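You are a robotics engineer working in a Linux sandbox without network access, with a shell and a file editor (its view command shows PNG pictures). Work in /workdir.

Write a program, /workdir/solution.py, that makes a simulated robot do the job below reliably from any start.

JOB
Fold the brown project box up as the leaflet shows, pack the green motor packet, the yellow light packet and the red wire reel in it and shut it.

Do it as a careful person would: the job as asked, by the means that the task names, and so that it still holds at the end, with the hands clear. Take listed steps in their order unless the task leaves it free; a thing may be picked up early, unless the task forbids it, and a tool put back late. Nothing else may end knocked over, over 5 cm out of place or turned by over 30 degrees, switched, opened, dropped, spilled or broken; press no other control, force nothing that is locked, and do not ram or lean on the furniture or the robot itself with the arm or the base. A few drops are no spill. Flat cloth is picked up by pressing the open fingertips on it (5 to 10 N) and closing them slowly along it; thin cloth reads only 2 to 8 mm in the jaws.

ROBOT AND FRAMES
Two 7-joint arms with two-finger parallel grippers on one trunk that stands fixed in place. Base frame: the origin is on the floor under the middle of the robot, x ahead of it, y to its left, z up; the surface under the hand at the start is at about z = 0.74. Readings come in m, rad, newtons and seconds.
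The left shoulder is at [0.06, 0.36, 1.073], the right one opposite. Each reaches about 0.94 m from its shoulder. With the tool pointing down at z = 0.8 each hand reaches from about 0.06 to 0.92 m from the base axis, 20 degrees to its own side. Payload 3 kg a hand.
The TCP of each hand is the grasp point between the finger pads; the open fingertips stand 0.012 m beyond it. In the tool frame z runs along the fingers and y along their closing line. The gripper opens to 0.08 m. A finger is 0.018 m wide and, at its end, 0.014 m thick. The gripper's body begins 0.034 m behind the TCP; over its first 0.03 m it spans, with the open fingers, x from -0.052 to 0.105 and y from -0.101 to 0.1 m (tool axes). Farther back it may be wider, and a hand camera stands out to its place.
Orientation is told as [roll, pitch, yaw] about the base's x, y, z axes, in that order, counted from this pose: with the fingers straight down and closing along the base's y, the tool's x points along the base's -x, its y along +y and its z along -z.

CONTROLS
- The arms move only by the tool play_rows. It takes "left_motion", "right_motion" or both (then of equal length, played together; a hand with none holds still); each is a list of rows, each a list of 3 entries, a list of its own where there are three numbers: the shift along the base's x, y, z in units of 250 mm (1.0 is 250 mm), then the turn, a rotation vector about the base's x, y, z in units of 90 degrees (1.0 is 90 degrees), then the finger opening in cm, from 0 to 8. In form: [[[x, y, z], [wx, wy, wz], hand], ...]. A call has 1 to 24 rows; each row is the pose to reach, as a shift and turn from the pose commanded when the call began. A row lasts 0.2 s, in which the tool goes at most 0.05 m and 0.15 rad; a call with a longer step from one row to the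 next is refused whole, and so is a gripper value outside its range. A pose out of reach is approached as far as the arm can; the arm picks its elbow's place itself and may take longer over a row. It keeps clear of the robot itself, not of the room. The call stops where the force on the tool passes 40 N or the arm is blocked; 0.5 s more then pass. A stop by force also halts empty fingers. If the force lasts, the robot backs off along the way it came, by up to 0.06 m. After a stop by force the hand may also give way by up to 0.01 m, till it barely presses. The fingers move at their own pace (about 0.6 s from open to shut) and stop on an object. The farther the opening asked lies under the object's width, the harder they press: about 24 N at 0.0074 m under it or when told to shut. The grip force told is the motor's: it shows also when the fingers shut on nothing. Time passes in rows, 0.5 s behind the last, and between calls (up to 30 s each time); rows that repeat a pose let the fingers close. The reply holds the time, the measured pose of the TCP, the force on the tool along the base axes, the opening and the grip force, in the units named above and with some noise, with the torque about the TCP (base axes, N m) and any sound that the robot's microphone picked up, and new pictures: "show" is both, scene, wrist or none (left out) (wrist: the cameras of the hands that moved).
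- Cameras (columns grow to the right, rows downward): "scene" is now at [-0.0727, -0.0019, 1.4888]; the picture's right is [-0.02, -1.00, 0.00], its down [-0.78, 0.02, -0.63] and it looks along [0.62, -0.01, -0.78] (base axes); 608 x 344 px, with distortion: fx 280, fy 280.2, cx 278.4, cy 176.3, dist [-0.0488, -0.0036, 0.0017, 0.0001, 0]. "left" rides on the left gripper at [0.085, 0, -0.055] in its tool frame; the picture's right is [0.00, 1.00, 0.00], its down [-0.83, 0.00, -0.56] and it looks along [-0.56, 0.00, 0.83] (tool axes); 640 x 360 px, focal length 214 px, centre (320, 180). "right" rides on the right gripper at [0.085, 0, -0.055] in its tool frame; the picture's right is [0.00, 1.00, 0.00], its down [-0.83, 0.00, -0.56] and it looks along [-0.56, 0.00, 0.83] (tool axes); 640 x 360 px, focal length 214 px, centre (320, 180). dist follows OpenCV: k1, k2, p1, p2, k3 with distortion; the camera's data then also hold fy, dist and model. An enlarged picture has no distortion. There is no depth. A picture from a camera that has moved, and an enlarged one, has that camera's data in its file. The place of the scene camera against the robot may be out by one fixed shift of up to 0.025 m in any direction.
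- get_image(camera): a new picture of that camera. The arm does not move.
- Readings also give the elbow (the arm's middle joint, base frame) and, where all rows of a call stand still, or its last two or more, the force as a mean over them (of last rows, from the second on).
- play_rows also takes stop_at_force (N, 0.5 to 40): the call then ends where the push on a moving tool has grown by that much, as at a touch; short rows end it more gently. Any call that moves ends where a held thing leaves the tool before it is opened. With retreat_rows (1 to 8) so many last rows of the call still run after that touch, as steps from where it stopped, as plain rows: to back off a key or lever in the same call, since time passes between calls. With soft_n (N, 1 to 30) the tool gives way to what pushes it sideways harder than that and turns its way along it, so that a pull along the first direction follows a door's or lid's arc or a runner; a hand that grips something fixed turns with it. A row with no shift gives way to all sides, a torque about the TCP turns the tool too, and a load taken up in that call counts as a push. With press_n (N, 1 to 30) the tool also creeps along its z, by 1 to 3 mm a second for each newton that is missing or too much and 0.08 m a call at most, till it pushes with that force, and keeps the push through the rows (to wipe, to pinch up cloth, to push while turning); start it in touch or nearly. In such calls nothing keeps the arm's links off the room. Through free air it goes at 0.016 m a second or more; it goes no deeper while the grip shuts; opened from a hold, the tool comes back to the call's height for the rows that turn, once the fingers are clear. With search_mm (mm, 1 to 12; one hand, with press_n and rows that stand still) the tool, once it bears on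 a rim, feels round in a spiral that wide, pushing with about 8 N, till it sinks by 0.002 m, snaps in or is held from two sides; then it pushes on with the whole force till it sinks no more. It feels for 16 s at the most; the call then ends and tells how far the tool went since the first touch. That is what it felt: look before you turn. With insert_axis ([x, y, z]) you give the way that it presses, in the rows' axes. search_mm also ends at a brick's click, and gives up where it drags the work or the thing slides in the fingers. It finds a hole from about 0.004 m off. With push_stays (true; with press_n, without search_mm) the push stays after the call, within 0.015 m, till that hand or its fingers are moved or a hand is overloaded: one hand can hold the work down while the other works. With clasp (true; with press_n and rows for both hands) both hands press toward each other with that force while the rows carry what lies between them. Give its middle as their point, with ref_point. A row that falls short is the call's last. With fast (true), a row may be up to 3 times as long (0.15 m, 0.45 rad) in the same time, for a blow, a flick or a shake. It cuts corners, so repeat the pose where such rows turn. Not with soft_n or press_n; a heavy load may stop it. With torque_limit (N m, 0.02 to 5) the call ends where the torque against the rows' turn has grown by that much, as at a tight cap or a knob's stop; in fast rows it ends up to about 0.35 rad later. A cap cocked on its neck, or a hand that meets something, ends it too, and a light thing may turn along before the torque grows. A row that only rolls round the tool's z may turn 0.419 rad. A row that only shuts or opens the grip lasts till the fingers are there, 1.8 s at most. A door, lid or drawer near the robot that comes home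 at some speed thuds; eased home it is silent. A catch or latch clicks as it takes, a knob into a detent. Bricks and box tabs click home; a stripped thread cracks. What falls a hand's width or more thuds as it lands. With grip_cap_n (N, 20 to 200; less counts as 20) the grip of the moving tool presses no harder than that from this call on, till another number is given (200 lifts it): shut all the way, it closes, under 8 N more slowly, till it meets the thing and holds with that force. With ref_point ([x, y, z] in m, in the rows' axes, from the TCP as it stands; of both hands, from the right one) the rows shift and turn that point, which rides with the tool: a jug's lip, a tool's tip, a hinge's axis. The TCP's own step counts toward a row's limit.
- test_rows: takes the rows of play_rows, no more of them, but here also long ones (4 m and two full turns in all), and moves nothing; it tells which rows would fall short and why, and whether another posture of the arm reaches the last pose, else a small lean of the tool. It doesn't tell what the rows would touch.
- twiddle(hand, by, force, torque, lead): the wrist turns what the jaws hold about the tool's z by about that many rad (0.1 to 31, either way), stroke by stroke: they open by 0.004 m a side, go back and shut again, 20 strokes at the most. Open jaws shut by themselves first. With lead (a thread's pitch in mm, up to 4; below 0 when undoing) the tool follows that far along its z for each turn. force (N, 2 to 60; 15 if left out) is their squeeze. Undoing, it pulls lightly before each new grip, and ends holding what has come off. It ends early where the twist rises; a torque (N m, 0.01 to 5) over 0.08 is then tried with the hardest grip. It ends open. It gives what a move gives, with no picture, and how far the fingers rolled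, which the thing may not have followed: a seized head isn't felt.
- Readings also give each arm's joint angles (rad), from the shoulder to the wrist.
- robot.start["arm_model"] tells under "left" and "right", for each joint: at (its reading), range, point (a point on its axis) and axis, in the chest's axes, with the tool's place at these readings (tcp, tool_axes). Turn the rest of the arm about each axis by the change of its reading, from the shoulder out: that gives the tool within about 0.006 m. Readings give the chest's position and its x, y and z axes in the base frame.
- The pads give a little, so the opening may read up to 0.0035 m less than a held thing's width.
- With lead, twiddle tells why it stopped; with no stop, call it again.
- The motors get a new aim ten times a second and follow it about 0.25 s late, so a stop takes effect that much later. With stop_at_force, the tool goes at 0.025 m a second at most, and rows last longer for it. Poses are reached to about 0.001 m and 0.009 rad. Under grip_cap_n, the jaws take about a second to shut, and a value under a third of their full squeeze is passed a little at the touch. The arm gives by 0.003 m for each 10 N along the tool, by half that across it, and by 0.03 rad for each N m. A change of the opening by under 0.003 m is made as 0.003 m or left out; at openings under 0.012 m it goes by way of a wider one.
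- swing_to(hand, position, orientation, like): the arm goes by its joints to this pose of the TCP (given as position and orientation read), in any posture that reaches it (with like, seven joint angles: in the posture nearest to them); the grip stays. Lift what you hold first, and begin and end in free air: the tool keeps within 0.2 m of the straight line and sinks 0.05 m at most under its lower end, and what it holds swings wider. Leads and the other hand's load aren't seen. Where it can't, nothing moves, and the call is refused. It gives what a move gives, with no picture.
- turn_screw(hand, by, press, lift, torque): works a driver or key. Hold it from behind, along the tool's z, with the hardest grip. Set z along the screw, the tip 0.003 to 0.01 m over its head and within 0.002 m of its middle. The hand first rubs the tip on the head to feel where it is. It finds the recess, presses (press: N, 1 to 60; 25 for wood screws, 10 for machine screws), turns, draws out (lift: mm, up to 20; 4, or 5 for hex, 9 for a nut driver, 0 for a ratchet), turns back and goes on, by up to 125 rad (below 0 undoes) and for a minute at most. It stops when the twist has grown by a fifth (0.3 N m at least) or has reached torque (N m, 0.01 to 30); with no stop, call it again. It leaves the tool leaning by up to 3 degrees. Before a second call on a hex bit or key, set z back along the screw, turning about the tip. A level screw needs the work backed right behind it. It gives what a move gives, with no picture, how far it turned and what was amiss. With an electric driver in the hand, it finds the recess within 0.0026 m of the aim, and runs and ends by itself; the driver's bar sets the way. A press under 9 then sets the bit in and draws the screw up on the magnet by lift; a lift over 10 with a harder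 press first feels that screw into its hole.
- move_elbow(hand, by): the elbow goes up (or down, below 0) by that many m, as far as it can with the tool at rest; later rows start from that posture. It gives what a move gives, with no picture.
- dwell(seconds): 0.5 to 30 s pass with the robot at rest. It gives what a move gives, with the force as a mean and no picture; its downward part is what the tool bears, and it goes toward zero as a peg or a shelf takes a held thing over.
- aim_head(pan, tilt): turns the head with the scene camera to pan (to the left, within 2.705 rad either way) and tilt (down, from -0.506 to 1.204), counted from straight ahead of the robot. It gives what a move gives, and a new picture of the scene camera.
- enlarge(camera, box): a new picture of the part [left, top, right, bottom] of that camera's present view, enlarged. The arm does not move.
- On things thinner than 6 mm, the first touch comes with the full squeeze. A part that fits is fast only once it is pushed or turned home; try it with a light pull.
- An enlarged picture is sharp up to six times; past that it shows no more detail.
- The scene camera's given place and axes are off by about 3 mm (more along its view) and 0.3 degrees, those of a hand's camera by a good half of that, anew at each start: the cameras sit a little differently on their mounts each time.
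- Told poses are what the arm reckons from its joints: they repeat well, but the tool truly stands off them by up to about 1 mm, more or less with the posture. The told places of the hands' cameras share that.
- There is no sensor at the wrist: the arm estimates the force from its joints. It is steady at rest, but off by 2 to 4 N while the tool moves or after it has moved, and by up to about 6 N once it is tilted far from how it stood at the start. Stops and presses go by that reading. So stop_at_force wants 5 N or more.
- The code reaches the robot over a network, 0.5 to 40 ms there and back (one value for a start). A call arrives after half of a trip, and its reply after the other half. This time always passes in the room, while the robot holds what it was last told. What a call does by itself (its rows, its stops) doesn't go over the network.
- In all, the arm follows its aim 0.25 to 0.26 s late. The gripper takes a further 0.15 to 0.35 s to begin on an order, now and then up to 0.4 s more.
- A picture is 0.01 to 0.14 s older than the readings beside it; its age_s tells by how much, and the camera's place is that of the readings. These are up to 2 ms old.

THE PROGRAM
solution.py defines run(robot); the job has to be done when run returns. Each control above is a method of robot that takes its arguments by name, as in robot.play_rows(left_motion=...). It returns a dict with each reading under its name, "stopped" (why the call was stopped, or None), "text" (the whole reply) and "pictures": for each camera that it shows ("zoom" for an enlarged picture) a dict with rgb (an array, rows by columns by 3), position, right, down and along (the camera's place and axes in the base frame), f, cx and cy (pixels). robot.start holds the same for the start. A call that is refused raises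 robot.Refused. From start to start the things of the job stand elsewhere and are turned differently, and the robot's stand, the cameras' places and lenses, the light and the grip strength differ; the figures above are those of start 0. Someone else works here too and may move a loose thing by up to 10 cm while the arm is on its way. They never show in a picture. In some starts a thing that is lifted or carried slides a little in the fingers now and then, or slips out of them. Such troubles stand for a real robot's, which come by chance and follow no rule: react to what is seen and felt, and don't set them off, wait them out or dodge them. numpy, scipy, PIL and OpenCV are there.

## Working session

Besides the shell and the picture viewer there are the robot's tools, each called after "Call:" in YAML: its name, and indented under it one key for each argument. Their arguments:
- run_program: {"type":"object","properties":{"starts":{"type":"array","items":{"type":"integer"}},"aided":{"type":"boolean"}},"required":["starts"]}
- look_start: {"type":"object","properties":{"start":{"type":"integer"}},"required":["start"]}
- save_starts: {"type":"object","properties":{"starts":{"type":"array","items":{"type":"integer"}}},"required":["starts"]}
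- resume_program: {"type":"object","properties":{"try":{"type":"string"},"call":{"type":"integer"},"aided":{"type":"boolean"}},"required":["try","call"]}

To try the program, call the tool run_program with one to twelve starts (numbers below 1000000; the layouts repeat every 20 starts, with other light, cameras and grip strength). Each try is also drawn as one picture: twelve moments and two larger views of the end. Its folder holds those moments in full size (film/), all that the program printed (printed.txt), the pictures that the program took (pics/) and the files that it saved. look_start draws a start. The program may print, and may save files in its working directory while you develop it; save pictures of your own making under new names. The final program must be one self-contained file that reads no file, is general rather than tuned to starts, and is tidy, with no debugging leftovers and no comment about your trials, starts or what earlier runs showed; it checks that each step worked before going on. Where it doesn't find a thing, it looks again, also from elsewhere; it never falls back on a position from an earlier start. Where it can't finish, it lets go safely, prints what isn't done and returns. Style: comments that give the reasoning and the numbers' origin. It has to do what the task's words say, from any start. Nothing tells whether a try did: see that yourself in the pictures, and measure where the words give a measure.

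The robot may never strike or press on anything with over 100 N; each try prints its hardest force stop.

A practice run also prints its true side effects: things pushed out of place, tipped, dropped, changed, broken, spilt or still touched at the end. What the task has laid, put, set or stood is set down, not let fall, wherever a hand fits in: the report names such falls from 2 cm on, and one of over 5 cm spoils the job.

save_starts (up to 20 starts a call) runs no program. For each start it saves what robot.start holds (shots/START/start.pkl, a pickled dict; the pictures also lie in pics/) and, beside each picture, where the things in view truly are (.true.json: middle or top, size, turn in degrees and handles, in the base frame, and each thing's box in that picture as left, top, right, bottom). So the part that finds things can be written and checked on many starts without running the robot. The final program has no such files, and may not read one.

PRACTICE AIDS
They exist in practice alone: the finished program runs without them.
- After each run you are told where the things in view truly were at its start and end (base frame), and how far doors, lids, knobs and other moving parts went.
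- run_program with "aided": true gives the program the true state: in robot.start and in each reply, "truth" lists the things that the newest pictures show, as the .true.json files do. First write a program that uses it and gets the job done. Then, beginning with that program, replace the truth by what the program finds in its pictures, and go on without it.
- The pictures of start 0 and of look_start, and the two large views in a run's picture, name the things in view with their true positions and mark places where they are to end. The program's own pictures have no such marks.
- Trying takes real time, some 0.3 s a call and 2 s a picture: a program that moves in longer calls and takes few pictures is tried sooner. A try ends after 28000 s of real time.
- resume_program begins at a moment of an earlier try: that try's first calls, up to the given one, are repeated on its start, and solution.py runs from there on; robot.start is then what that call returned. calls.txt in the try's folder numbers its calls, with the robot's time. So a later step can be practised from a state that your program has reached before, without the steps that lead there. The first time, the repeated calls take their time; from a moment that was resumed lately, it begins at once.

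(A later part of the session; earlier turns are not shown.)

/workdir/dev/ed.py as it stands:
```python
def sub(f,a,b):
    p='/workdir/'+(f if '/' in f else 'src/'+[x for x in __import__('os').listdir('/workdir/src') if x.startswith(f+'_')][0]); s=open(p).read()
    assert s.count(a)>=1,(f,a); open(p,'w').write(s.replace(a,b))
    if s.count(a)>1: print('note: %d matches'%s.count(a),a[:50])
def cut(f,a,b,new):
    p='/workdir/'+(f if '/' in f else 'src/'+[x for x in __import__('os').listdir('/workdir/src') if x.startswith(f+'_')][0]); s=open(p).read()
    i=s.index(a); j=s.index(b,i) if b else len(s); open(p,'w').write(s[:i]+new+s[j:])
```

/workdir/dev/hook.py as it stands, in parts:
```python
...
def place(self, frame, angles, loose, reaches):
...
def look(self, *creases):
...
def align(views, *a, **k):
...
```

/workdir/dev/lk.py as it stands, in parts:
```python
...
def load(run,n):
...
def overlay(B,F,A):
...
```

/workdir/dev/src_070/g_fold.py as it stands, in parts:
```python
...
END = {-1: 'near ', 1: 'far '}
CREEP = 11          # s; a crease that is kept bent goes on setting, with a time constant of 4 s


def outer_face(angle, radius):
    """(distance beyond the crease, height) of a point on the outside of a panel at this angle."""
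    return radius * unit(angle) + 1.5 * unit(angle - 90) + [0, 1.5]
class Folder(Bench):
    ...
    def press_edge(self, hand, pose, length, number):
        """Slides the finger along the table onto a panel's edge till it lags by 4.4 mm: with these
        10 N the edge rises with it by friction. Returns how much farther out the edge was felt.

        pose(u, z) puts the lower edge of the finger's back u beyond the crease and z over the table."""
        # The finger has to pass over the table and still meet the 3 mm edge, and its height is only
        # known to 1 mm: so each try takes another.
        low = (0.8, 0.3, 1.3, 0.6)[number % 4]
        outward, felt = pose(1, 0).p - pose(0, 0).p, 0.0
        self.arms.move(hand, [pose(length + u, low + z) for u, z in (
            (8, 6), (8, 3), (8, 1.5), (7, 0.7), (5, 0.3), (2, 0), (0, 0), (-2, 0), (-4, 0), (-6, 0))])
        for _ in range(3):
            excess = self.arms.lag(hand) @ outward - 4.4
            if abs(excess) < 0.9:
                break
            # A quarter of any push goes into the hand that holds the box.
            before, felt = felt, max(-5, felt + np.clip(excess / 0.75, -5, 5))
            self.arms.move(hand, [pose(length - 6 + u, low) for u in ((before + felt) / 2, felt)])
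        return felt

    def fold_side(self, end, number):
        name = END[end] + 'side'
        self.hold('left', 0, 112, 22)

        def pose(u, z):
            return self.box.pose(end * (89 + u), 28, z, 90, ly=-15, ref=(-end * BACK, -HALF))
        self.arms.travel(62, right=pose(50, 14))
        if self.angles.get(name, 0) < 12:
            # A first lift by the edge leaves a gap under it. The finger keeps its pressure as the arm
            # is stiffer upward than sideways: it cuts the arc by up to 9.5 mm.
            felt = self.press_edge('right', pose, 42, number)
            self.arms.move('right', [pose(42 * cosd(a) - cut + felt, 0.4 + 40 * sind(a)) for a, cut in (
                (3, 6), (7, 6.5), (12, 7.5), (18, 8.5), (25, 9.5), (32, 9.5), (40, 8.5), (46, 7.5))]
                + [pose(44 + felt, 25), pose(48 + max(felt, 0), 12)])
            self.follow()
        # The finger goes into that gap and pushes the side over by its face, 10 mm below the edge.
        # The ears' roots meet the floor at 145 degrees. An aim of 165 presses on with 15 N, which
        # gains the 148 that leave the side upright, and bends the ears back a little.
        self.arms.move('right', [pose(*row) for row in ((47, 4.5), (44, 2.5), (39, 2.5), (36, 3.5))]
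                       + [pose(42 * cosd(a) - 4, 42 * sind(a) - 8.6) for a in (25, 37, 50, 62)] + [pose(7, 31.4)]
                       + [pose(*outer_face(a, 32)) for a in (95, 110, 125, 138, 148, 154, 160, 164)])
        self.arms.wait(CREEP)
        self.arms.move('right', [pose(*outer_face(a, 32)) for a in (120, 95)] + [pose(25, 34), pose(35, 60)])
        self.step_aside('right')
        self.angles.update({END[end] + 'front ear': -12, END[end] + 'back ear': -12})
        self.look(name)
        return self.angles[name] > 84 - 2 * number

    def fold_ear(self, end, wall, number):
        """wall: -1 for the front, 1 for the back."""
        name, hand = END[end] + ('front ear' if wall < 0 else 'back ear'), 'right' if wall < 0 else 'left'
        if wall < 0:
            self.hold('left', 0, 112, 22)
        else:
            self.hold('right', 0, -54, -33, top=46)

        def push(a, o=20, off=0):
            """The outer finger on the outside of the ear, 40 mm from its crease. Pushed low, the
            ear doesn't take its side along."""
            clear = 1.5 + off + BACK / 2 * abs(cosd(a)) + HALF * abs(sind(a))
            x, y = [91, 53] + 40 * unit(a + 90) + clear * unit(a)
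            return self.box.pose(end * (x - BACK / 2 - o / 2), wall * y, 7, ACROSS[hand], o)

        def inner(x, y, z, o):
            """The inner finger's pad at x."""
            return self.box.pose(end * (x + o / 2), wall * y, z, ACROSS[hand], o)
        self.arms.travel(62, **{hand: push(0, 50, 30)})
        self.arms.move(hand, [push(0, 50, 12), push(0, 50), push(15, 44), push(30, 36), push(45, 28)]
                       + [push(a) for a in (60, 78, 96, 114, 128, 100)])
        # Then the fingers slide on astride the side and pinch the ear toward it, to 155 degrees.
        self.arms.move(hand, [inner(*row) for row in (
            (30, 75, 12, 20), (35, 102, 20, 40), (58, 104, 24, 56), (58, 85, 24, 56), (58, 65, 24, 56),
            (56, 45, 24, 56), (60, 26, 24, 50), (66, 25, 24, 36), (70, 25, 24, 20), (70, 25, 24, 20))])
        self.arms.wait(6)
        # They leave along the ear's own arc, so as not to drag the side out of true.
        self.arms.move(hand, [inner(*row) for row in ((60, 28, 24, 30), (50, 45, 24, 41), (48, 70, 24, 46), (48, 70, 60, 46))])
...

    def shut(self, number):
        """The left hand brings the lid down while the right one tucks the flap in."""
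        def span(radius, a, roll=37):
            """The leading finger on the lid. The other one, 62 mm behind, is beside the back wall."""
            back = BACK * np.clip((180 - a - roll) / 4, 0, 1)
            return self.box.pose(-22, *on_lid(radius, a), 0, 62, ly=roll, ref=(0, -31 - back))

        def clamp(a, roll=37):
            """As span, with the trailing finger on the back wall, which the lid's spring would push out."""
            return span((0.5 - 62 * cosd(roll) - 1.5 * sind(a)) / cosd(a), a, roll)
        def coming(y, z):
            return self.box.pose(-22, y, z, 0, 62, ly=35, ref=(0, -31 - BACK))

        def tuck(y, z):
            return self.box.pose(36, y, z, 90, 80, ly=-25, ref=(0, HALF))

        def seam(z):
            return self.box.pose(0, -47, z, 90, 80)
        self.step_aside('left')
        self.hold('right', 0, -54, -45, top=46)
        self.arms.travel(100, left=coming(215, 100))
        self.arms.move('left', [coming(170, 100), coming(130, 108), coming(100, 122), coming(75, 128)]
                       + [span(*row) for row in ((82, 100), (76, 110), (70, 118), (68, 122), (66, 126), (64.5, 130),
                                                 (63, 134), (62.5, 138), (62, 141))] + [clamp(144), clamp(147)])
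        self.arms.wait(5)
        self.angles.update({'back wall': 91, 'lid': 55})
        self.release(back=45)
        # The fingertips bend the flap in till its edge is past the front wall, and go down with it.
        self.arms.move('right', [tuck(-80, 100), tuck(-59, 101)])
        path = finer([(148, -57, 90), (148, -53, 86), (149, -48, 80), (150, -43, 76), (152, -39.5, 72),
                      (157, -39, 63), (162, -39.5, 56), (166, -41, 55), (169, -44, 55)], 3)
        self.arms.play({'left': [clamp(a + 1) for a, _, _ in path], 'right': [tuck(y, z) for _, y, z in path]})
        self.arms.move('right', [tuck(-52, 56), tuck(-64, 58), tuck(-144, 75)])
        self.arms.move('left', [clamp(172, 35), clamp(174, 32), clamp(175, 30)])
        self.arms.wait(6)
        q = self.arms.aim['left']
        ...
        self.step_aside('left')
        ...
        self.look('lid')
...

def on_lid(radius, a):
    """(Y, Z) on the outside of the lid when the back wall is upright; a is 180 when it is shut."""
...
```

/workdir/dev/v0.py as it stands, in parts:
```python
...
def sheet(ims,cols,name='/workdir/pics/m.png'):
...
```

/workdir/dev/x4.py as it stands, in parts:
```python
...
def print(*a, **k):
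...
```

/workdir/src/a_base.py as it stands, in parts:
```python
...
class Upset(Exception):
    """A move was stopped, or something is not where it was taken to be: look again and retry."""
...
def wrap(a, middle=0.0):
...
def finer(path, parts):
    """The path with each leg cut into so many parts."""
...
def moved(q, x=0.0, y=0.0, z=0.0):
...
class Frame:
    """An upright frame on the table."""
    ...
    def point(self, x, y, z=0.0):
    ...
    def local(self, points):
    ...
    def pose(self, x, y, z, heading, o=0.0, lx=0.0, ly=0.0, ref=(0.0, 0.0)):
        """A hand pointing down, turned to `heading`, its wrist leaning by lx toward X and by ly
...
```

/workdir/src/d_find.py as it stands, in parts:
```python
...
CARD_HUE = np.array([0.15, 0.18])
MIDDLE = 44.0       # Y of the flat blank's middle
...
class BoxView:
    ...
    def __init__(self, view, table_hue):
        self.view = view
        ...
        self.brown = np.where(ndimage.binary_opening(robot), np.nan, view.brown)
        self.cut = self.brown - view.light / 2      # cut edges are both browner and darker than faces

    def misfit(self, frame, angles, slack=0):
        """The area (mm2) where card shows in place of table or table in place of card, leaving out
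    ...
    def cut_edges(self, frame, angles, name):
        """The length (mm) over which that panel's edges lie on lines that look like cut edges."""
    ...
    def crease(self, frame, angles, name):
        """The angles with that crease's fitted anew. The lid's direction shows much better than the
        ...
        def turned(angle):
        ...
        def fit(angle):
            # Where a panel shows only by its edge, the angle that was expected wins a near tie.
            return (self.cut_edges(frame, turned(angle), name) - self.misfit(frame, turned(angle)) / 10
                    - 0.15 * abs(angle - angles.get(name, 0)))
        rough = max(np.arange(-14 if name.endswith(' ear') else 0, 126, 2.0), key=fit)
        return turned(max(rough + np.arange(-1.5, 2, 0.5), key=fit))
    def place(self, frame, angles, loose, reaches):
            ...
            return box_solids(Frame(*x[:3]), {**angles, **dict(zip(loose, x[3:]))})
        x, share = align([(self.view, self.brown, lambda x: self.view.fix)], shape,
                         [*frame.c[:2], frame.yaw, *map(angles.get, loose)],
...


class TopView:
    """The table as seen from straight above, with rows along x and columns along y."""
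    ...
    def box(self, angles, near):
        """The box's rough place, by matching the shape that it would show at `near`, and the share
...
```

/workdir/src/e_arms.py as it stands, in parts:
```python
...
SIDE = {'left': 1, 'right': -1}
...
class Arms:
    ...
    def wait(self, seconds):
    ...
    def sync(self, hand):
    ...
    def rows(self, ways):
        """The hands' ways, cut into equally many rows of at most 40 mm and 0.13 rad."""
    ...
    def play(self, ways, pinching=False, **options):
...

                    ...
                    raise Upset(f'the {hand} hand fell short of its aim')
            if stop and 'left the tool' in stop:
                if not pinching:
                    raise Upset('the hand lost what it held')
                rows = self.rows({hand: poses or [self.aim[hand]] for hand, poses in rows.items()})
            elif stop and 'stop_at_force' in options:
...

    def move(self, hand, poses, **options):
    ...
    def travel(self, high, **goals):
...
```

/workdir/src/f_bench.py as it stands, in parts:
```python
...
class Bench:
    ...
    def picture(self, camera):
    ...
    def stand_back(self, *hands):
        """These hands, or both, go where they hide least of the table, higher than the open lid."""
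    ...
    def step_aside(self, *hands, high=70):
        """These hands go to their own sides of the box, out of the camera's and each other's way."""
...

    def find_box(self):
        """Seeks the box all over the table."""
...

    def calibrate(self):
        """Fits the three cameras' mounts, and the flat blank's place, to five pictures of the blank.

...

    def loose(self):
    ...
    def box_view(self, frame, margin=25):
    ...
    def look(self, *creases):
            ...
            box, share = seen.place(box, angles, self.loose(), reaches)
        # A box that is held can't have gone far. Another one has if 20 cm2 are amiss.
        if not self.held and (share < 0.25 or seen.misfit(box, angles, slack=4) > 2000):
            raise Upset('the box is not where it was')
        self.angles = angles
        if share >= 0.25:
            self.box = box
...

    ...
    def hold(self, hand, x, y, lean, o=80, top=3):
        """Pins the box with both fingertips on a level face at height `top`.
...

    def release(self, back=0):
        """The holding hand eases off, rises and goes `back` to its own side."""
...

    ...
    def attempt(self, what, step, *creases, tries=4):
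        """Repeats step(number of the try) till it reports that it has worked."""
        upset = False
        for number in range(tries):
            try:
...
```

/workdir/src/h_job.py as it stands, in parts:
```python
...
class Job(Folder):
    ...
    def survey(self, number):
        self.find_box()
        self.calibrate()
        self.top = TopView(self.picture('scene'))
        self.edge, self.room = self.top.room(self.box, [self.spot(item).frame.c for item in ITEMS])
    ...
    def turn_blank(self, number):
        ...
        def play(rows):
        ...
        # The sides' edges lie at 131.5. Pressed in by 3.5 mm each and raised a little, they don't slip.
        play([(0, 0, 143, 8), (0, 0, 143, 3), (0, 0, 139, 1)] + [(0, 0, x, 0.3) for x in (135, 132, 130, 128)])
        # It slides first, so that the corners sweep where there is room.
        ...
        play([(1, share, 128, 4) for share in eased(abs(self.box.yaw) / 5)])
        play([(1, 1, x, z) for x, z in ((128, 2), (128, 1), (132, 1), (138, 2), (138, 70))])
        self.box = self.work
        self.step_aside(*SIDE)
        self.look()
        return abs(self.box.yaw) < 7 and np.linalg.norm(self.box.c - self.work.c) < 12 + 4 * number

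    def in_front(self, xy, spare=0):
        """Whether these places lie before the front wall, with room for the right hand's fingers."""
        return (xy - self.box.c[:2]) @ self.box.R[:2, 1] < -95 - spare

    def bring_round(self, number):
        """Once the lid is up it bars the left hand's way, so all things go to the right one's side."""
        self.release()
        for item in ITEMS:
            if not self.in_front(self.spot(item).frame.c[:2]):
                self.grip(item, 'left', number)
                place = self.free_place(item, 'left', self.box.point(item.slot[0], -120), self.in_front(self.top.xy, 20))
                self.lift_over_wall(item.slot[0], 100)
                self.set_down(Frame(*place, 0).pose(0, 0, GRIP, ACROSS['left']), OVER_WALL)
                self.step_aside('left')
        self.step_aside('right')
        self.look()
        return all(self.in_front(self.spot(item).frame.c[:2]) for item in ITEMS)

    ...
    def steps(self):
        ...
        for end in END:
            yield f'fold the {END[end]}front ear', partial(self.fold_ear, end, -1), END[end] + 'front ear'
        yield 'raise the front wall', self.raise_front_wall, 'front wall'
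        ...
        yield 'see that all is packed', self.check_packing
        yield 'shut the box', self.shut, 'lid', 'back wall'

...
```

```bash
cd /workdir; W=200 dev/lg 065 19 'fold the far side' 'near front ear' | sed 's/ l\[.*//' | head -30; cat dev/q7.py
```

```text
#82 t114 == fold the far side
#83 t117     l -1,105,20 o80 F-1,-1,2 r -7,-247,100 o80 F2,1,1  
#84 t117 look box 437,-140 y0.1 e[-0.4 -0.9] 0.1 sh0.72 mis621  | 
#85 t119     l 0,103,6 o80 F-4,4,22 r -7,-247,101 o80 F2,1,1  
#86 t119 look box 437,-140 y0.1 e[-0.3 -0.8] 0.1 sh0.70 mis705  | 
#87 t123     l 0,103,6 o80 F-4,3,22 r 153,36,17 o0 F0,3,2  
#88 t126     l 1,102,6 o80 F-4,2,21 r 145,34,5 o0 F10,-1,2  
#88 t126 edge felt 0.0 l 1,102,6 o80 F-4,2,21 r 145,34,5 o0 F10,-1,2
#89 t128     l -1,102,6 o80 F-4,0,22 r 153,39,15 o0 F1,2,2 fS5 
#90 t132     l 1,103,6 o80 F-5,0,21 r 77,36,22 o0 F4,0,20 fS141 fFE-6 fBE-6 
#91 t144     l 1,103,6 o80 F-5,0,21 r 76,36,20 o0 F3,1,14 fS148 fFE-28 fBE-28 
#92 t146     l 1,103,6 o80 F-5,0,21 r 139,36,62 o0 F0,3,4 fS88 fFE-12 fBE-12 
#93 t148     l 0,103,6 o80 F-5,1,21 r 1,-247,99 o80 F1,1,0 fS88 fFE-12 fBE-12 
#94 t148 look box 433,-141 y-1.1 e[-0.5 -0.8] -0.1 sh0.64 mis699 fS=89/88 | fS88 fFE-12 fBE-12
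#94 t148 == fold the near side
#95 t152     l 0,103,6 o80 F-6,1,22 r -154,36,15 o0 F1,2,3 fS88 fFE-12 fBE-12 
#96 t154     l 1,102,6 o80 F-1,0,20 r -144,36,3 o0 F-5,0,4 fS88 fFE-12 fBE-12 
#97 t155     l 1,102,6 o80 F0,0,20 r -144,36,3 o0 F-8,-1,5 fS88 fFE-12 fBE-12 
#97 t155 edge felt -2.5 l 1,102,6 o80 F0,0,20 r -144,36,3 o0 F-8,-1,5
#98 t158     l 0,102,6 o80 F5,1,18 r -159,39,14 o0 F2,4,2 nS14 fS88 fFE-12 fBE-12 
#99 t162     l 0,102,6 o80 F6,-1,17 r -75,36,20 o0 F-10,2,24 nS142 nFE-9 nBE-9 fS88 fFE-12 fBE-12 
#100 t173     l 0,102,6 o80 F5,0,18 r -73,36,16 o0 F-3,3,12 nS156 nFE-56 nBE-56 fS88 fFE-12 fBE-12 
#101 t175     l 1,102,6 o80 F5,1,18 r -137,37,61 o0 F0,1,2 nS92 nFE-25 nBE-26 fS88 fFE-12 fBE-12 
#102 t177     l 1,102,6 o80 F4,0,19 r -16,-247,100 o80 F0,2,2 nS92 nFE-25 nBE-26 fS88 fFE-12 fBE-12 
#103 t180     l 1,102,6 o80 F4,0,19 r 155,-264,240 o80 F1,0,2 nS92 nFE-25 nBE-26 fS88 fFE-12 fBE-12 
#108 t185     l 1,102,6 o80 F5,0,18 r -16,-247,100 o80 F1,0,3 nS92 nFE-25 nBE-26 fS88 fFE-12 fBE-12 
#109 t185 look box 441,-140 y0.5 e[-0.  -1.7] -0.5 sh0.55 mis798 nS=92/92 | nS92 nFE-25 nBE-26 fS88 fFE-12 fBE-12
#109 t185 == fold the near front ear
import sys; A=sys.argv[1:]; sys.argv=['x']; __name__='m'; exec(open('/workdir/dev/lk.py').read())
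# replays stored looks with the present code: q7.py RUNGLOB WORD
__name__='__main__'; from multiprocessing import Pool
ab=lambda n:''.join(w[0] for w in n.split())
def one(run):
    out=[]
    for f in sorted(glob.glob(run+'/look_*.pkl')):
        n=int(f[-7:-4]); s=pickle.load(open(f,'rb'))
        if not any(w in c for c in s['creases'] for w in A[1].split(',')) or 'truth' not in s: continue
        try: s,B=load(run,n)
        except Exception as e: continue
        cs=list(s['creases'])
        if cs[:2]==['back wall','lid']: cs=['lid','back wall']+cs[2:]
        box,angles=Frame(*s['box']),dict(s['angles'])
        for reaches in ((10,6) if s['held'] else (20,10,6),(4,3)):
            for name in cs: angles=B.crease(box,angles,name)
            box,share=B.place(box,angles,s['loose'],reaches)
        out.append('#%d '%n+' '.join('%s%.0f/%.0f'%(ab(c),angles[c],s['truth'].get(c,-99)) for c in cs))
    return run[-11:]+' '+' '.join(out)
with Pool(2) as p:
    for r in p.imap(one,sorted(glob.glob('/workdir/runs/%s*'%A[0]))): print(r,flush=True)
```

```bash
cd /workdir; cat dev/lk.py; ls runs/073_start18/look_38*; ls runs/073_start18/pics | tail -8
```

```text
# lk.py RUNDIR N... : overlay of stored looks
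exec(open('/workdir/dev/v0.py').read())
import sys,re
for f in('a_base','b_view','c_model','d_find'): exec(open(f'/workdir/src/{f}.py').read())
np.set_printoptions(precision=1,suppress=True,linewidth=200)
def picof(run,n):
    # the picture of call n
    calls=[l.split() for l in open(run+'/calls.txt')]
    zs=[int(c[0]) for c in calls if c[-1]=='enlarge' and c[0].isdigit()]
    fs=sorted(glob.glob(run+'/pics/*_zoom.png'),key=lambda f:int(re.findall(r'(\d+)_zoom',f)[0]))
    k=zs.index(n); return fs[k-len(zs)] if len(fs)<len(zs) else fs[k]
def load(run,n):
    s=pickle.load(open(run+'/look_%03d.pkl'%n,'rb')); v=View(loadpic(picof(run,n)),s['fix']); return s,BoxView(v,s['hue'])
def overlay(B,F,A):
    im=(255*(B.view.rgb/255)**.7).astype('u1').copy(); cover=silhouette(B.view,box_solids(F,A))>0
    im[B.card&~cover]=(255,0,0); im[B.bare&cover]=(0,0,255)
    for c in box_solids(F,A):
        uv=B.view.project(c.reshape(2,-1,3).mean(0)); cv2.polylines(im,[np.round(uv*16).astype('i4')],True,(0,255,0),1,cv2.LINE_AA,4)
    return im
if __name__=='__main__':
    run=sorted(glob.glob('/workdir/runs/%s*'%sys.argv[1]))[0]; ims=[]
    for n in map(int,sys.argv[2:]):
        s,B=load(run,n); ims.append(overlay(B,Frame(*s['tbox']),{**s['angles'],**s['truth']}))
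    sheet(ims,2 if len(ims)>1 else 1)
runs/073_start18/look_383.pkl
runs/073_start18/look_389.pkl
410_zoom.json
410_zoom.png
431_zoom.json
431_zoom.png
437_zoom.json
437_zoom.png
439_zoom.json
439_zoom.png
```

```bash
cd /workdir; cat > dev/r1.py <<'EOF'
import sys; sys.argv=['x']; __name__='m'; exec(open('/workdir/dev/lk.py').read())
ims=[]
for run,n in (('073_start18',383),('073_start18',389),('073_start10',415),('073_start10',421)):
    run='/workdir/runs/'+run; s,B=load(run,n); box,angles=Frame(*s['box']),dict(s['angles']); T=Frame(*s['tbox'])
    print(n,'start',T.local(box.c)[:2],{k:angles[k] for k in('back wall','lid','flap')},s['loose'])
    for reaches in ((20,10,6),(4,3)):
        angles=B.crease(box,angles,'lid'); box,share=B.place(box,angles,s['loose'],reaches)
        print('   lid',angles['lid'],T.local(box.c)[:2],'%.2f'%share,B.misfit(box,angles,4))
    print('   at truth: misfit',[int(B.misfit(T,{**angles,'back wall':86,'lid':a})) for a in range(70,102,3)],'cut',[int(B.cut_edges(T,{**angles,'back wall':86,'lid':a},'lid')) for a in range(70,102,3)],s['truth']['lid'])
    ims.append(overlay(B,box,angles))
sheet(ims,2)
EOF
python3 dev/r1.py
```

```text
383 start [ 1.3 10.8] {'back wall': 88, 'lid': 86, 'flap': 90} ['far back ear', 'near back ear', 'back wall', 'near wing', 'far wing', 'flap']
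   lid 94.0 [ 1.5 -0. ] 0.90 29.940355692562445
   lid 100.5 [1.5 0.1] 0.90 31.26996655271144
   at truth: misfit [1151, 966, 776, 609, 453, 329, 457, 589, 599, 599, 599] cut [9, 32, 21, 11, 11, 2, 9, 10, 66, 86, 60] 86.3
389 start [1.5 0.1] {'back wall': 88, 'lid': np.float64(100.5), 'flap': 90} ['far back ear', 'near back ear', 'back wall', 'near wing', 'far wing', 'flap']
   lid 90.5 [1.2 7.1] 0.48 977.4363025258355
   lid 90.5 [1.3 9.9] 0.67 1766.4049772973624
   at truth: misfit [1368, 1165, 995, 824, 651, 511, 398, 328, 324, 325, 326] cut [8, 17, 14, 13, 17, 69, 49, 75, 77, 89, 44] 93.1
415 start [-0.2 10.3] {'back wall': 88, 'lid': 86, 'flap': 90} ['far back ear', 'near back ear', 'back wall', 'near wing', 'far wing', 'flap']
   lid 86.0 [0.3 0.9] 0.94 7.831877644250151
   lid 82.5 [0.5 0.7] 0.86 8.486239262886178
   at truth: misfit [1282, 1093, 903, 711, 539, 362, 250, 357, 360, 360, 360] cut [48, 23, 20, 27, 28, 31, 17, 22, 6, 49, 64] 87.6
421 start [ 0.4 -0.3] {'back wall': 88, 'lid': np.float64(82.5), 'flap': 90} ['far back ear', 'near back ear', 'back wall', 'near wing', 'far wing', 'flap']
   lid 90.5 [0.3 0.6] 0.94 0.0
   lid 88.5 [0.3 0.8] 0.88 0.0
   at truth: misfit [1477, 1280, 1089, 904, 729, 552, 393, 285, 280, 280, 280] cut [10, 18, 18, 18, 68, 88, 75, 67, 22, 79, 49] 93.1
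```

View /workdir/pics/m.png

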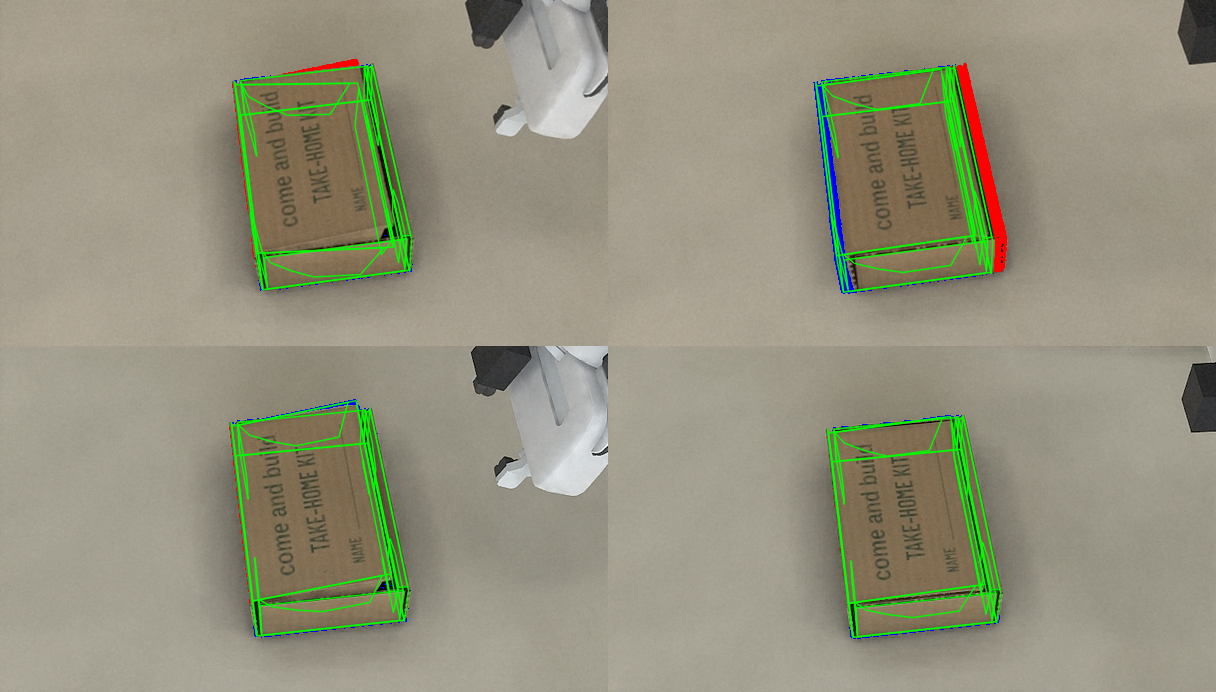

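```bash
cd /workdir; cat > /tmp/e.py <<'EOF'
exec(open('/workdir/dev/ed.py').read())
# a stop also unloads the other hand
sub('e','''            if stop and 'left the tool' in stop:
                if not pinching:
                    raise Upset('the hand lost what it held')
''','''            for hand in set(SIDE) - set(rows) if stop else ():
                # A stop also takes the push off the hand that holds the box: it is to be renewed.
                rows[hand] = [self.aim[hand]]
                self.sync(hand)
            if stop and 'left the tool' in stop:
                if not pinching:
                    raise Upset('the hand lost what it held')
''')
# vision
sub('d','''        self.cut = self.brown - view.light / 2      # cut edges are both browner and darker than faces
''','''        self.cut = self.brown - view.light / 2      # cut edges are both browner and darker than faces
        self.plain = np.minimum(self.brown, (table_hue + CARD_HUE).sum())       # without the dark seams
''')
sub('d',"align([(self.view, self.brown, lambda x: self.view.fix)], shape,","align([(self.view, self.plain if reaches[0] > 5 else self.brown, lambda x: self.view.fix)], shape,")
sub('d','''            return (self.cut_edges(frame, turned(angle), name) - self.misfit(frame, turned(angle)) / 10
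                    - 0.15 * abs(angle - angles.get(name, 0)))
''','''            score = -self.misfit(frame, turned(angle)) / 10 - 0.15 * abs(angle - angles.get(name, 0))
            # Once the lid is down, the seams round it would pass for its edges.
            return score + (self.cut_edges(frame, turned(angle), name) if angles.get('lid', 0) < 70 else 0)
''')
cut('f','    def find_box','    def calibrate','''    def find_box(self, before=None):
        """Seeks the box all over the table. A fold that went amiss lies between its aim and `before`."""
        self.stand_back()
        self.scene = self.picture('scene')
        top = TopView(self.scene)
        guesses = [self.angles]
        if before not in (None, self.angles):
            guesses += [{name: t * a + (1 - t) * before.get(name, 0) for name, a in self.angles.items()} for t in (0.5, 0)]
        box, share, angles = max(((*top.box(guess, self.box.point(0, MIDDLE)), guess) for guess in guesses), key=lambda fit: fit[1])
        if share < 0.55:
            raise Upset('the box is not to be seen')
        self.table_hue, self.angles = top.table_hue, angles
        self.box = self.box_view(box, 70).place(box, self.angles, self.loose(), (25, 15, 8, 4))[0]

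''')
sub('f','''        # A box that is held can't have gone far. Another one has if 20 cm2 are amiss.
        if not self.held and (share < 0.25 or seen.misfit(box, angles, slack=4) > 2000):
''','''        # The hands hide much of a box that is being taken hold of. Else it is lost if 20 cm2 are amiss.
        if (creases or not self.held) and (share < 0.35 or seen.misfit(box, angles, slack=4) > 2000):
''')
sub('f',"if share >= 0.25:","if share >= 0.35:")
sub('f','''    def release(self, back=0):''','''    def hold_front(self, lean=-33):
        """The right hand pins the box by the top of the finished front wall, which is 10 mm wide."""
        self.hold('right', 0, -56, lean, top=46)

    def release(self, back=0):''')
sub('f',"tries=4","tries=5")
sub('f',"        upset = False\n        for number","        upset, before = False, None\n        for number")
sub('f',"self.find_box()\n                    self.look(*creases)\n                upset = False","self.find_box(before)\n                    self.look(*creases)\n                upset, before = False, dict(self.angles)")
sub('g',"self.hold('right', 0, -54, -33, top=46)","self.hold_front()")
sub('g',"self.hold('right', 0, -54, -45, top=46)","self.hold_front(-45)")
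# sides and ears
sub('g','''        # The ears' roots meet the floor at 145 degrees. An aim of 165 presses on with 15 N, which
        # gains the 148 that leave the side upright, and bends the ears back a little.
''','''        # The ears' roots meet the floor at 145 degrees. An aim of 164 presses on with 15 N, which
        # gains the 148 that leave the side upright, and bends the ears back a little. Drawn in for
        # the near side, the arm stands 2 mm lower, which is worth 4 degrees.
''')
sub('g',"for a in (95, 110, 125, 138, 148, 154, 160, 164)])","for a in (95, 110, 125, 138, 148, 154, 160, 162 + 2 * end)])")
sub('g','''        self.arms.travel(62, **{hand: push(0, 50, 30)})
''','''        if wall < 0 and self.angles[END[end] + 'side'] > 90:
            # A side that leans inward would run the ear's tip into a slot of the floor: it is eased back.
            self.arms.travel(62, **{hand: inner(74, 20, 30, 50)})
            self.arms.move(hand, [inner(x, 20, 30, 50) for x in (80, 84, 87, 90, 90, 90, 80, 74)])
            self.angles[END[end] + 'side'] = 88
        self.arms.travel(62, **{hand: push(0, 50, 30)})
''')
sub('h',"partial(self.fold_ear, end, -1), END[end] + 'front ear'","partial(self.fold_ear, end, -1), END[end] + 'side', END[end] + 'front ear'")
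# turning
sub('h',"""        play([(0, 0, 143, 8), (0, 0, 143, 3), (0, 0, 139, 1)] + [(0, 0, x, 0.3) for x in (135, 132, 130, 128)])""",
"""        low = CLEAR[number % len(CLEAR)]
        play([(0, 0, 143, 8), (0, 0, 143, 3), (0, 0, 139, low + 1)] + [(0, 0, x, low) for x in (135, 132, 130, 128)])""")
sub('h',"((128, 2), (128, 1), (132, 1), (138, 2), (138, 70))","((128, 2.5), (128, 1.5), (132, 1.5), (138, 2.5), (138, 70))")
sub('g','''        # The finger has to pass over the table and still meet the 3 mm edge, and its height is only
        # known to 1 mm: so each try takes another.
        low = (0.8, 0.3, 1.3, 0.6)[number % 4]
''','''        low = CLEAR[number % len(CLEAR)]
''')
sub('g','''time constant of 4 s
''','''time constant of 4 s
# A finger has to pass over the table and still meet the card's 3 mm edge, and its height is only
# known to 1 mm: so each try takes another.
CLEAR = (0.9, 1.4, 0.4, 1.1, 0.7)
''')
# shutting
sub('g','''    def shut(self, number):
        """The left hand brings''','''    def tuck_in(self):
        """The left hand brings''')
sub('g','''
        def seam(z):
            return self.box.pose(0, -47, z, 90, 80)
        self.step_aside('left')
''','''        self.step_aside('left')
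''')
sub('g',"[coming(170, 100), coming(130, 108), coming(100, 122), coming(75, 128)]","[coming(*row) for row in finer([(170, 100), (130, 108), (100, 122), (75, 128)], 3)]")
sub('g','''        self.release(back=45)
        # The fingertips bend the flap in till its edge is past the front wall, and go down with it.
        self.arms.move('right', [tuck(-80, 100), tuck(-59, 101)])
''','''        self.release(back=45)
        self.arms.move('right', [tuck(-100, 100)])
        self.look()
        # The fingertips bend the flap in till its edge is past the front wall, and go down with it.
        self.arms.move('right', [tuck(-70, 101), tuck(-59, 101)])
''')
cut('g',"""        self.step_aside('left')
        self.angles.update({'back wall': 88""",'def on_lid','''        self.step_aside(*SIDE)
        self.angles.update({'back wall': 87, 'lid': 87, 'flap': 90})
        self.look('lid')

    def shut(self, number):
        if self.angles['lid'] < 76:
            self.tuck_in()
        if self.angles['lid'] < 76:
            raise Upset('the lid has sprung open')
        # Nothing stops the lid at the rim, so the fingers press on its edge and the wall top at once.
        q = self.box.pose(0, -47, 0, 90, 80)
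        self.arms.travel(75, right=moved(q, z=70))
        self.arms.move('right', [moved(q, z=z) for z in (62, 56, 52, 49, 47, 45, 43, 42)])
        self.arms.wait(CREEP)
        self.arms.move('right', [moved(q, z=z) for z in (44, 47, 52, 70)])
        self.step_aside('right')
        self.look('lid')
        return self.angles['lid'] > 86 - number


''')
sub('h',"self.shut, 'lid', 'back wall'","self.shut, 'lid', 'back wall'")
EOF
python3 /tmp/e.py; cat > dev/r2.py <<'EOF'
# r2.py RUNGLOB : replays all stored looks with the present code; prints error statistics and outliers
import sys; A=sys.argv[1:]; sys.argv=['x']; __name__='m'; exec(open('/workdir/dev/lk.py').read())
__name__='__main__'; from multiprocessing import Pool
ab=lambda n:''.join(w[0] for w in n.split())
def one(f):
    run=f[:f.rindex('/')]; n=int(f[-7:-4])
    try: s,B=load(run,n)
    except Exception as e: return
    if not s.get('tbox'): return
    box,angles,T=Frame(*s['box']),dict(s['angles']),Frame(*s['tbox'])
    for reaches in ((10,6) if s['held'] else (20,10,6),(4,3)):
        for name in s['creases']: angles=B.crease(box,angles,name)
        box,share=B.place(box,angles,s['loose'],reaches)
    return run[-11:],n,T.local(box.c)[:2],wrap(box.yaw-T.yaw),share,B.misfit(box,angles,4),[(ab(c),round(angles[c]),round(s['truth'].get(c,-99))) for c in s['creases']],s['held'],angles.get('lid',0)
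with Pool(2) as p: R=[r for r in p.map(one,sorted(glob.glob('/workdir/runs/%s*/look_*.pkl'%A[0]))) if r]
ok=[r for r in R if abs(r[2]).max()<3.5]
print(len(R),len(ok),'mean',np.mean([r[2] for r in ok],0),'sd',np.std([r[2] for r in ok],0),'yaw sd %.2f'%np.std([r[3] for r in ok]),'share min %.2f'%min(r[4] for r in ok),'mis max',sorted(int(r[5]) for r in ok)[-6:])
for r in R:
    if abs(r[2]).max()>2.5 or any(abs(a-b)>5 for _,a,b in r[6]) or r[4]<.5 or r[8]>70: print(r[0],r[1],r[2],'%.1f sh%.2f mis%d'%r[3:6],r[6],'held'*r[7])
EOF
timeout 550 python3 dev/r2.py 073
```

```text
note: 4 matches self.hold('right', 0, -54, -33, top=46)
196 190 mean [0.4 0.4] sd [0.6 0.9] yaw sd 0.68 share min 0.23 mis max [917, 922, 1583, 3316, 3322, 3329]
/073_start0 114 [ 0.8 -1.8] -0.5 sh0.70 mis542 [('ffe', 100, 92)] held
/073_start0 281 [0.6 0.5] 0.5 sh0.63 mis138 [('l', 10, 16), ('bw', 51, 47), ('nw', 92, 92)] held
/073_start0 293 [ 10.2 -30.1] -17.3 sh0.13 mis6167 [('l', 138, 17), ('bw', 9, 49), ('fw', 94, 57)] held
/073_start0 306 [22.9 34.5] 106.2 sh0.16 mis7845 [('l', 128, 15), ('bw', -2, 44), ('fw', 80, 57)] 
073_start10 153 [0.4 0. ] 0.3 sh0.67 mis524 [('ffe', 97, 91)] held
073_start10 415 [0.4 1. ] 0.2 sh0.94 mis7 [('l', 86, 88)] 
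073_start10 421 [0.3 0.8] 0.3 sh0.89 mis0 [('l', 90, 93)] 
073_start18 120 [ 1.  -1.6] 0.2 sh0.69 mis623 [('ffe', 102, 93)] held
073_start18 383 [1.2 0.4] 0.4 sh0.90 mis3 [('l', 84, 86)] 
073_start18 389 [1.3 0.8] -0.4 sh0.95 mis0 [('l', 100, 93)] 
/073_start5 142 [-0.1  0.3] 0.2 sh0.66 mis580 [('ffe', 102, 92)] held
/073_start5 448 [ 1.1 24.9] -0.2 sh0.56 mis3812 [('l', 9, 47)] 
/073_start7 103 [-0.3  0.4] 0.3 sh0.66 mis600 [('ffe', 100, 91)] held
/073_start7 241 [1.7 0.1] -8.2 sh0.23 mis1583 [('l', 20, 16), ('bw', 46, 47), ('fw', -2, 58)] held
/073_start7 253 [3.4 5.6] -8.6 sh0.20 mis1772 [('l', 28, 16), ('bw', 36, 43), ('fw', 126, 58)] held
/073_start7 267 [25.4  2.1] -6.8 sh0.12 mis5831 [('l', 66, 16), ('bw', -1, 41), ('f', 96, 58)] held
/073_start7 272 [25.9  1.2] 0.3 sh0.45 mis5772 [] 
```

```bash
cd /workdir; ls; ls src dev runs | head -150; wc -l src/*
```

```text
dev
pics
runs
shots
solution.py
src
start0
dev:
build
core.py
dry.py
dry2.py
dry3.py
e1.py
e2.py
e3.py
e4.py
e5.py
e6.py
e7.py
e8.py
ed.py
h1.py
hook.py
lg
lib0.py
lib1.py
lk.py
mk
mont.py
q1.py
q2.py
q3.py
q4.py
q5.py
q6.py
q7.py
q8.py
q9.py
r1.py
r2.py
rect.py
shut59.py
src_070
src_table_order
steps.py
t1.py
t2.py
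t3.py
v0.py
v1.py
v2.py
v3.py
v4.py
x1.py
x2.py
x3.py
x4.py

runs:
002_start0
003_start0
004_start0
005_start0
006_start0
007_start0
008_start0
009_start0
010_start0
011_start0
012_start0
013_start0
014_start0
015_start0
016_start0
017_start0
018_start0
019_start0
020_start0
021_start0
022_start0
023_start0
023_start9
024_start0
024_start9
025_start0
026_start0
027_start0
028_start0
029_start0
030_start0
031_start0
032_start0
033_start0
034_start0
035_start0
036_start0
037_start0
038_start0
039_start0
040_start0
041_start0
042_start0
043_start0
044_start0
045_start0
046_start0
047_start0
048_start0
049_start0
050_start0
051_start0
052_start0
053_start0
054_start0
055_start0
056_start0
057_start0
058_start0
059_start0
060_start0
060_start19
061_start0
061_start19
062_start14
062_start18
062_start19
062_start5
062_start7
062_start9
063_start18
064_start19
065_start18
065_start19
066_start19
067_start19
068_start19
069_start19
070_start19
071_start19
072_start19
073_start0
073_start10
073_start15
073_start18
073_start5
073_start7
074_start7
075_start5

src:
a_base.py
b_view.py
c_model.py
d_find.py
e_arms.py
f_bench.py
   96 src/a_base.py
   50 src/b_view.py
  141 src/c_model.py
  201 src/d_find.py
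  142 src/e_arms.py
  174 src/f_bench.py
  343 src/g_fold.py
  266 src/h_job.py
 1413 total
```

```bash
cd /workdir; cat src/a_base.py src/b_view.py
```

```text
"""Folds the project box, packs the two packets and the reel in it and shuts it.

Lengths are in mm and angles in degrees. The box frame has its origin on the table under the
middle of the box's floor, X along the front wall, Y toward the lid and Z up. The blank is first
turned so that its lid lies to the robot's left: then one hand can hold it down while the other
folds. Card springs back to about 0.6 of the angle that it was held at, so every flap that has
to stand by itself is bent well past its place and held there for a while.
"""
import re
from collections import namedtuple
from contextlib import suppress
from functools import partial

import cv2
import numpy as np
from scipy import ndimage
from scipy.spatial.transform import Rotation

TABLE = 740.0       # the table's height as given; the fingers feel for it where a mm matters


class Upset(Exception):
    """A move was stopped, or something is not where it was taken to be: look again and retry."""


class GiveUp(Exception):
    """The job cannot be carried on."""


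# ---------------------------------------------------------------- geometry

def sind(a):
    return np.sin(np.radians(a))


def cosd(a):
    return np.cos(np.radians(a))


def unit(a):
    return np.array([cosd(a), sind(a)])


def wrap(a, middle=0.0):
    return (a - middle + 180) % 360 - 180 + middle


def finer(path, parts):
    """The path with each leg cut into so many parts."""
    return [row for a, b in zip(path, path[1:]) for row in np.linspace(a, b, parts, endpoint=False)] + [path[-1]]


def matrix(rotvec):
    return Rotation.from_rotvec(rotvec).as_matrix()


def rotvec(R):
    return Rotation.from_matrix(R).as_rotvec()


def about(axis, a):
    return matrix(np.radians(a) * np.eye(3)['xyz'.index(axis)])


DOWN = np.diag([-1.0, 1.0, -1.0])   # the tool's axes at orientation zero
Pose = namedtuple('Pose', 'p R o')  # point between the fingertips, tool axes, opening


def moved(q, x=0.0, y=0.0, z=0.0):
    return q._replace(p=q.p + [x, y, z])


class Frame:
    """An upright frame on the table."""

    def __init__(self, x, y, yaw):
        self.c = np.array([x, y, TABLE])
        self.yaw = wrap(yaw)
        self.R = about('z', yaw)

    def point(self, x, y, z=0.0):
        return self.c + self.R @ [x, y, z]

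    def place(self, points):
        return self.c + points @ self.R.T

    def local(self, points):
        return (points - self.c) @ self.R

    def pose(self, x, y, z, heading, o=0.0, lx=0.0, ly=0.0, ref=(0.0, 0.0)):
        """A hand pointing down, turned to `heading`, its wrist leaning by lx toward X and by ly
        toward Y. The fingertip point that lies `ref` (along X, Y) off their middle is at x, y, z."""
        lean = self.R @ about('x', -ly) @ about('y', lx)
        return Pose(self.point(x, y, z) - lean @ [*ref, 0.0], lean @ about('z', heading) @ DOWN, o)


# ---------------------------------------------------------------- pictures

class View:
    """A picture with its camera. `fix` corrects the camera's mount: a shift and a turn (rad) in
    its own axes."""

    def __init__(self, picture, fix):
        self.picture, self.fix = picture, fix
        self.rgb = picture['rgb'].astype(np.float32)
        self.axes = np.array([picture['right'], picture['down'], picture['along']])
        self.place = 1000 * np.array(picture['position'])
        # Ratios of the channels don't change with shade, and a colour cast only shifts their logs.
        red, green, blue = np.log(cv2.GaussianBlur(self.rgb, (0, 0), 0.8) + 4).transpose(2, 0, 1)
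        self.hue = np.dstack([red - green, green - blue])
        self.brown = red - blue
        self.light = np.log(self.rgb.mean(2) + 4)

    def project(self, points, fix=None):
        fix = self.fix if fix is None else fix
        d = ((points - self.place) @ self.axes.T - fix[:3]) @ matrix(fix[3:])
        xy = d[..., :2] / np.maximum(d[..., 2:], 1.0)
        k1, k2, p1, p2, _ = self.picture.get('dist', np.zeros(5))
        x, y = np.moveaxis(np.clip(xy, -2, 2), -1, 0)
        r2 = x * x + y * y
        xy = xy * (1 + k1 * r2 + k2 * r2 * r2)[..., None] + np.stack(
            [2 * p1 * x * y + p2 * (r2 + 2 * x * x), p1 * (r2 + 2 * y * y) + 2 * p2 * x * y], -1)
        return self.picture['f'] * xy + [self.picture['cx'] - 0.5, self.picture['cy'] - 0.5]

    def on_plane(self, uv, z):
        """The point at height z that shows at this pixel."""
        eye = self.place + self.fix[:3] @ self.axes
        to_base = matrix(self.fix[3:]).T @ self.axes
        aim = np.zeros(2)
        for _ in range(5):
            aim += (uv - self.project(eye + 500 * np.r_[aim, 1] @ to_base)) / self.picture['f']
        ray = np.r_[aim, 1] @ to_base
        return eye + ray * (z - eye[2]) / min(ray[2], -1e-3)

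    def scale(self, point):
        """Pixels per mm at that point."""
        return self.picture['f'] / max((point - self.place) @ self.axes[2], 30.0)

    @staticmethod
    def sample(image, uv):
        """The image at these pixels, nan outside it."""
        if image.ndim == 3:
            return np.stack([View.sample(layer, uv) for layer in image.transpose(2, 0, 1)], -1)
        return ndimage.map_coordinates(image, [uv[..., 1], uv[..., 0]], order=1, cval=np.nan)
```

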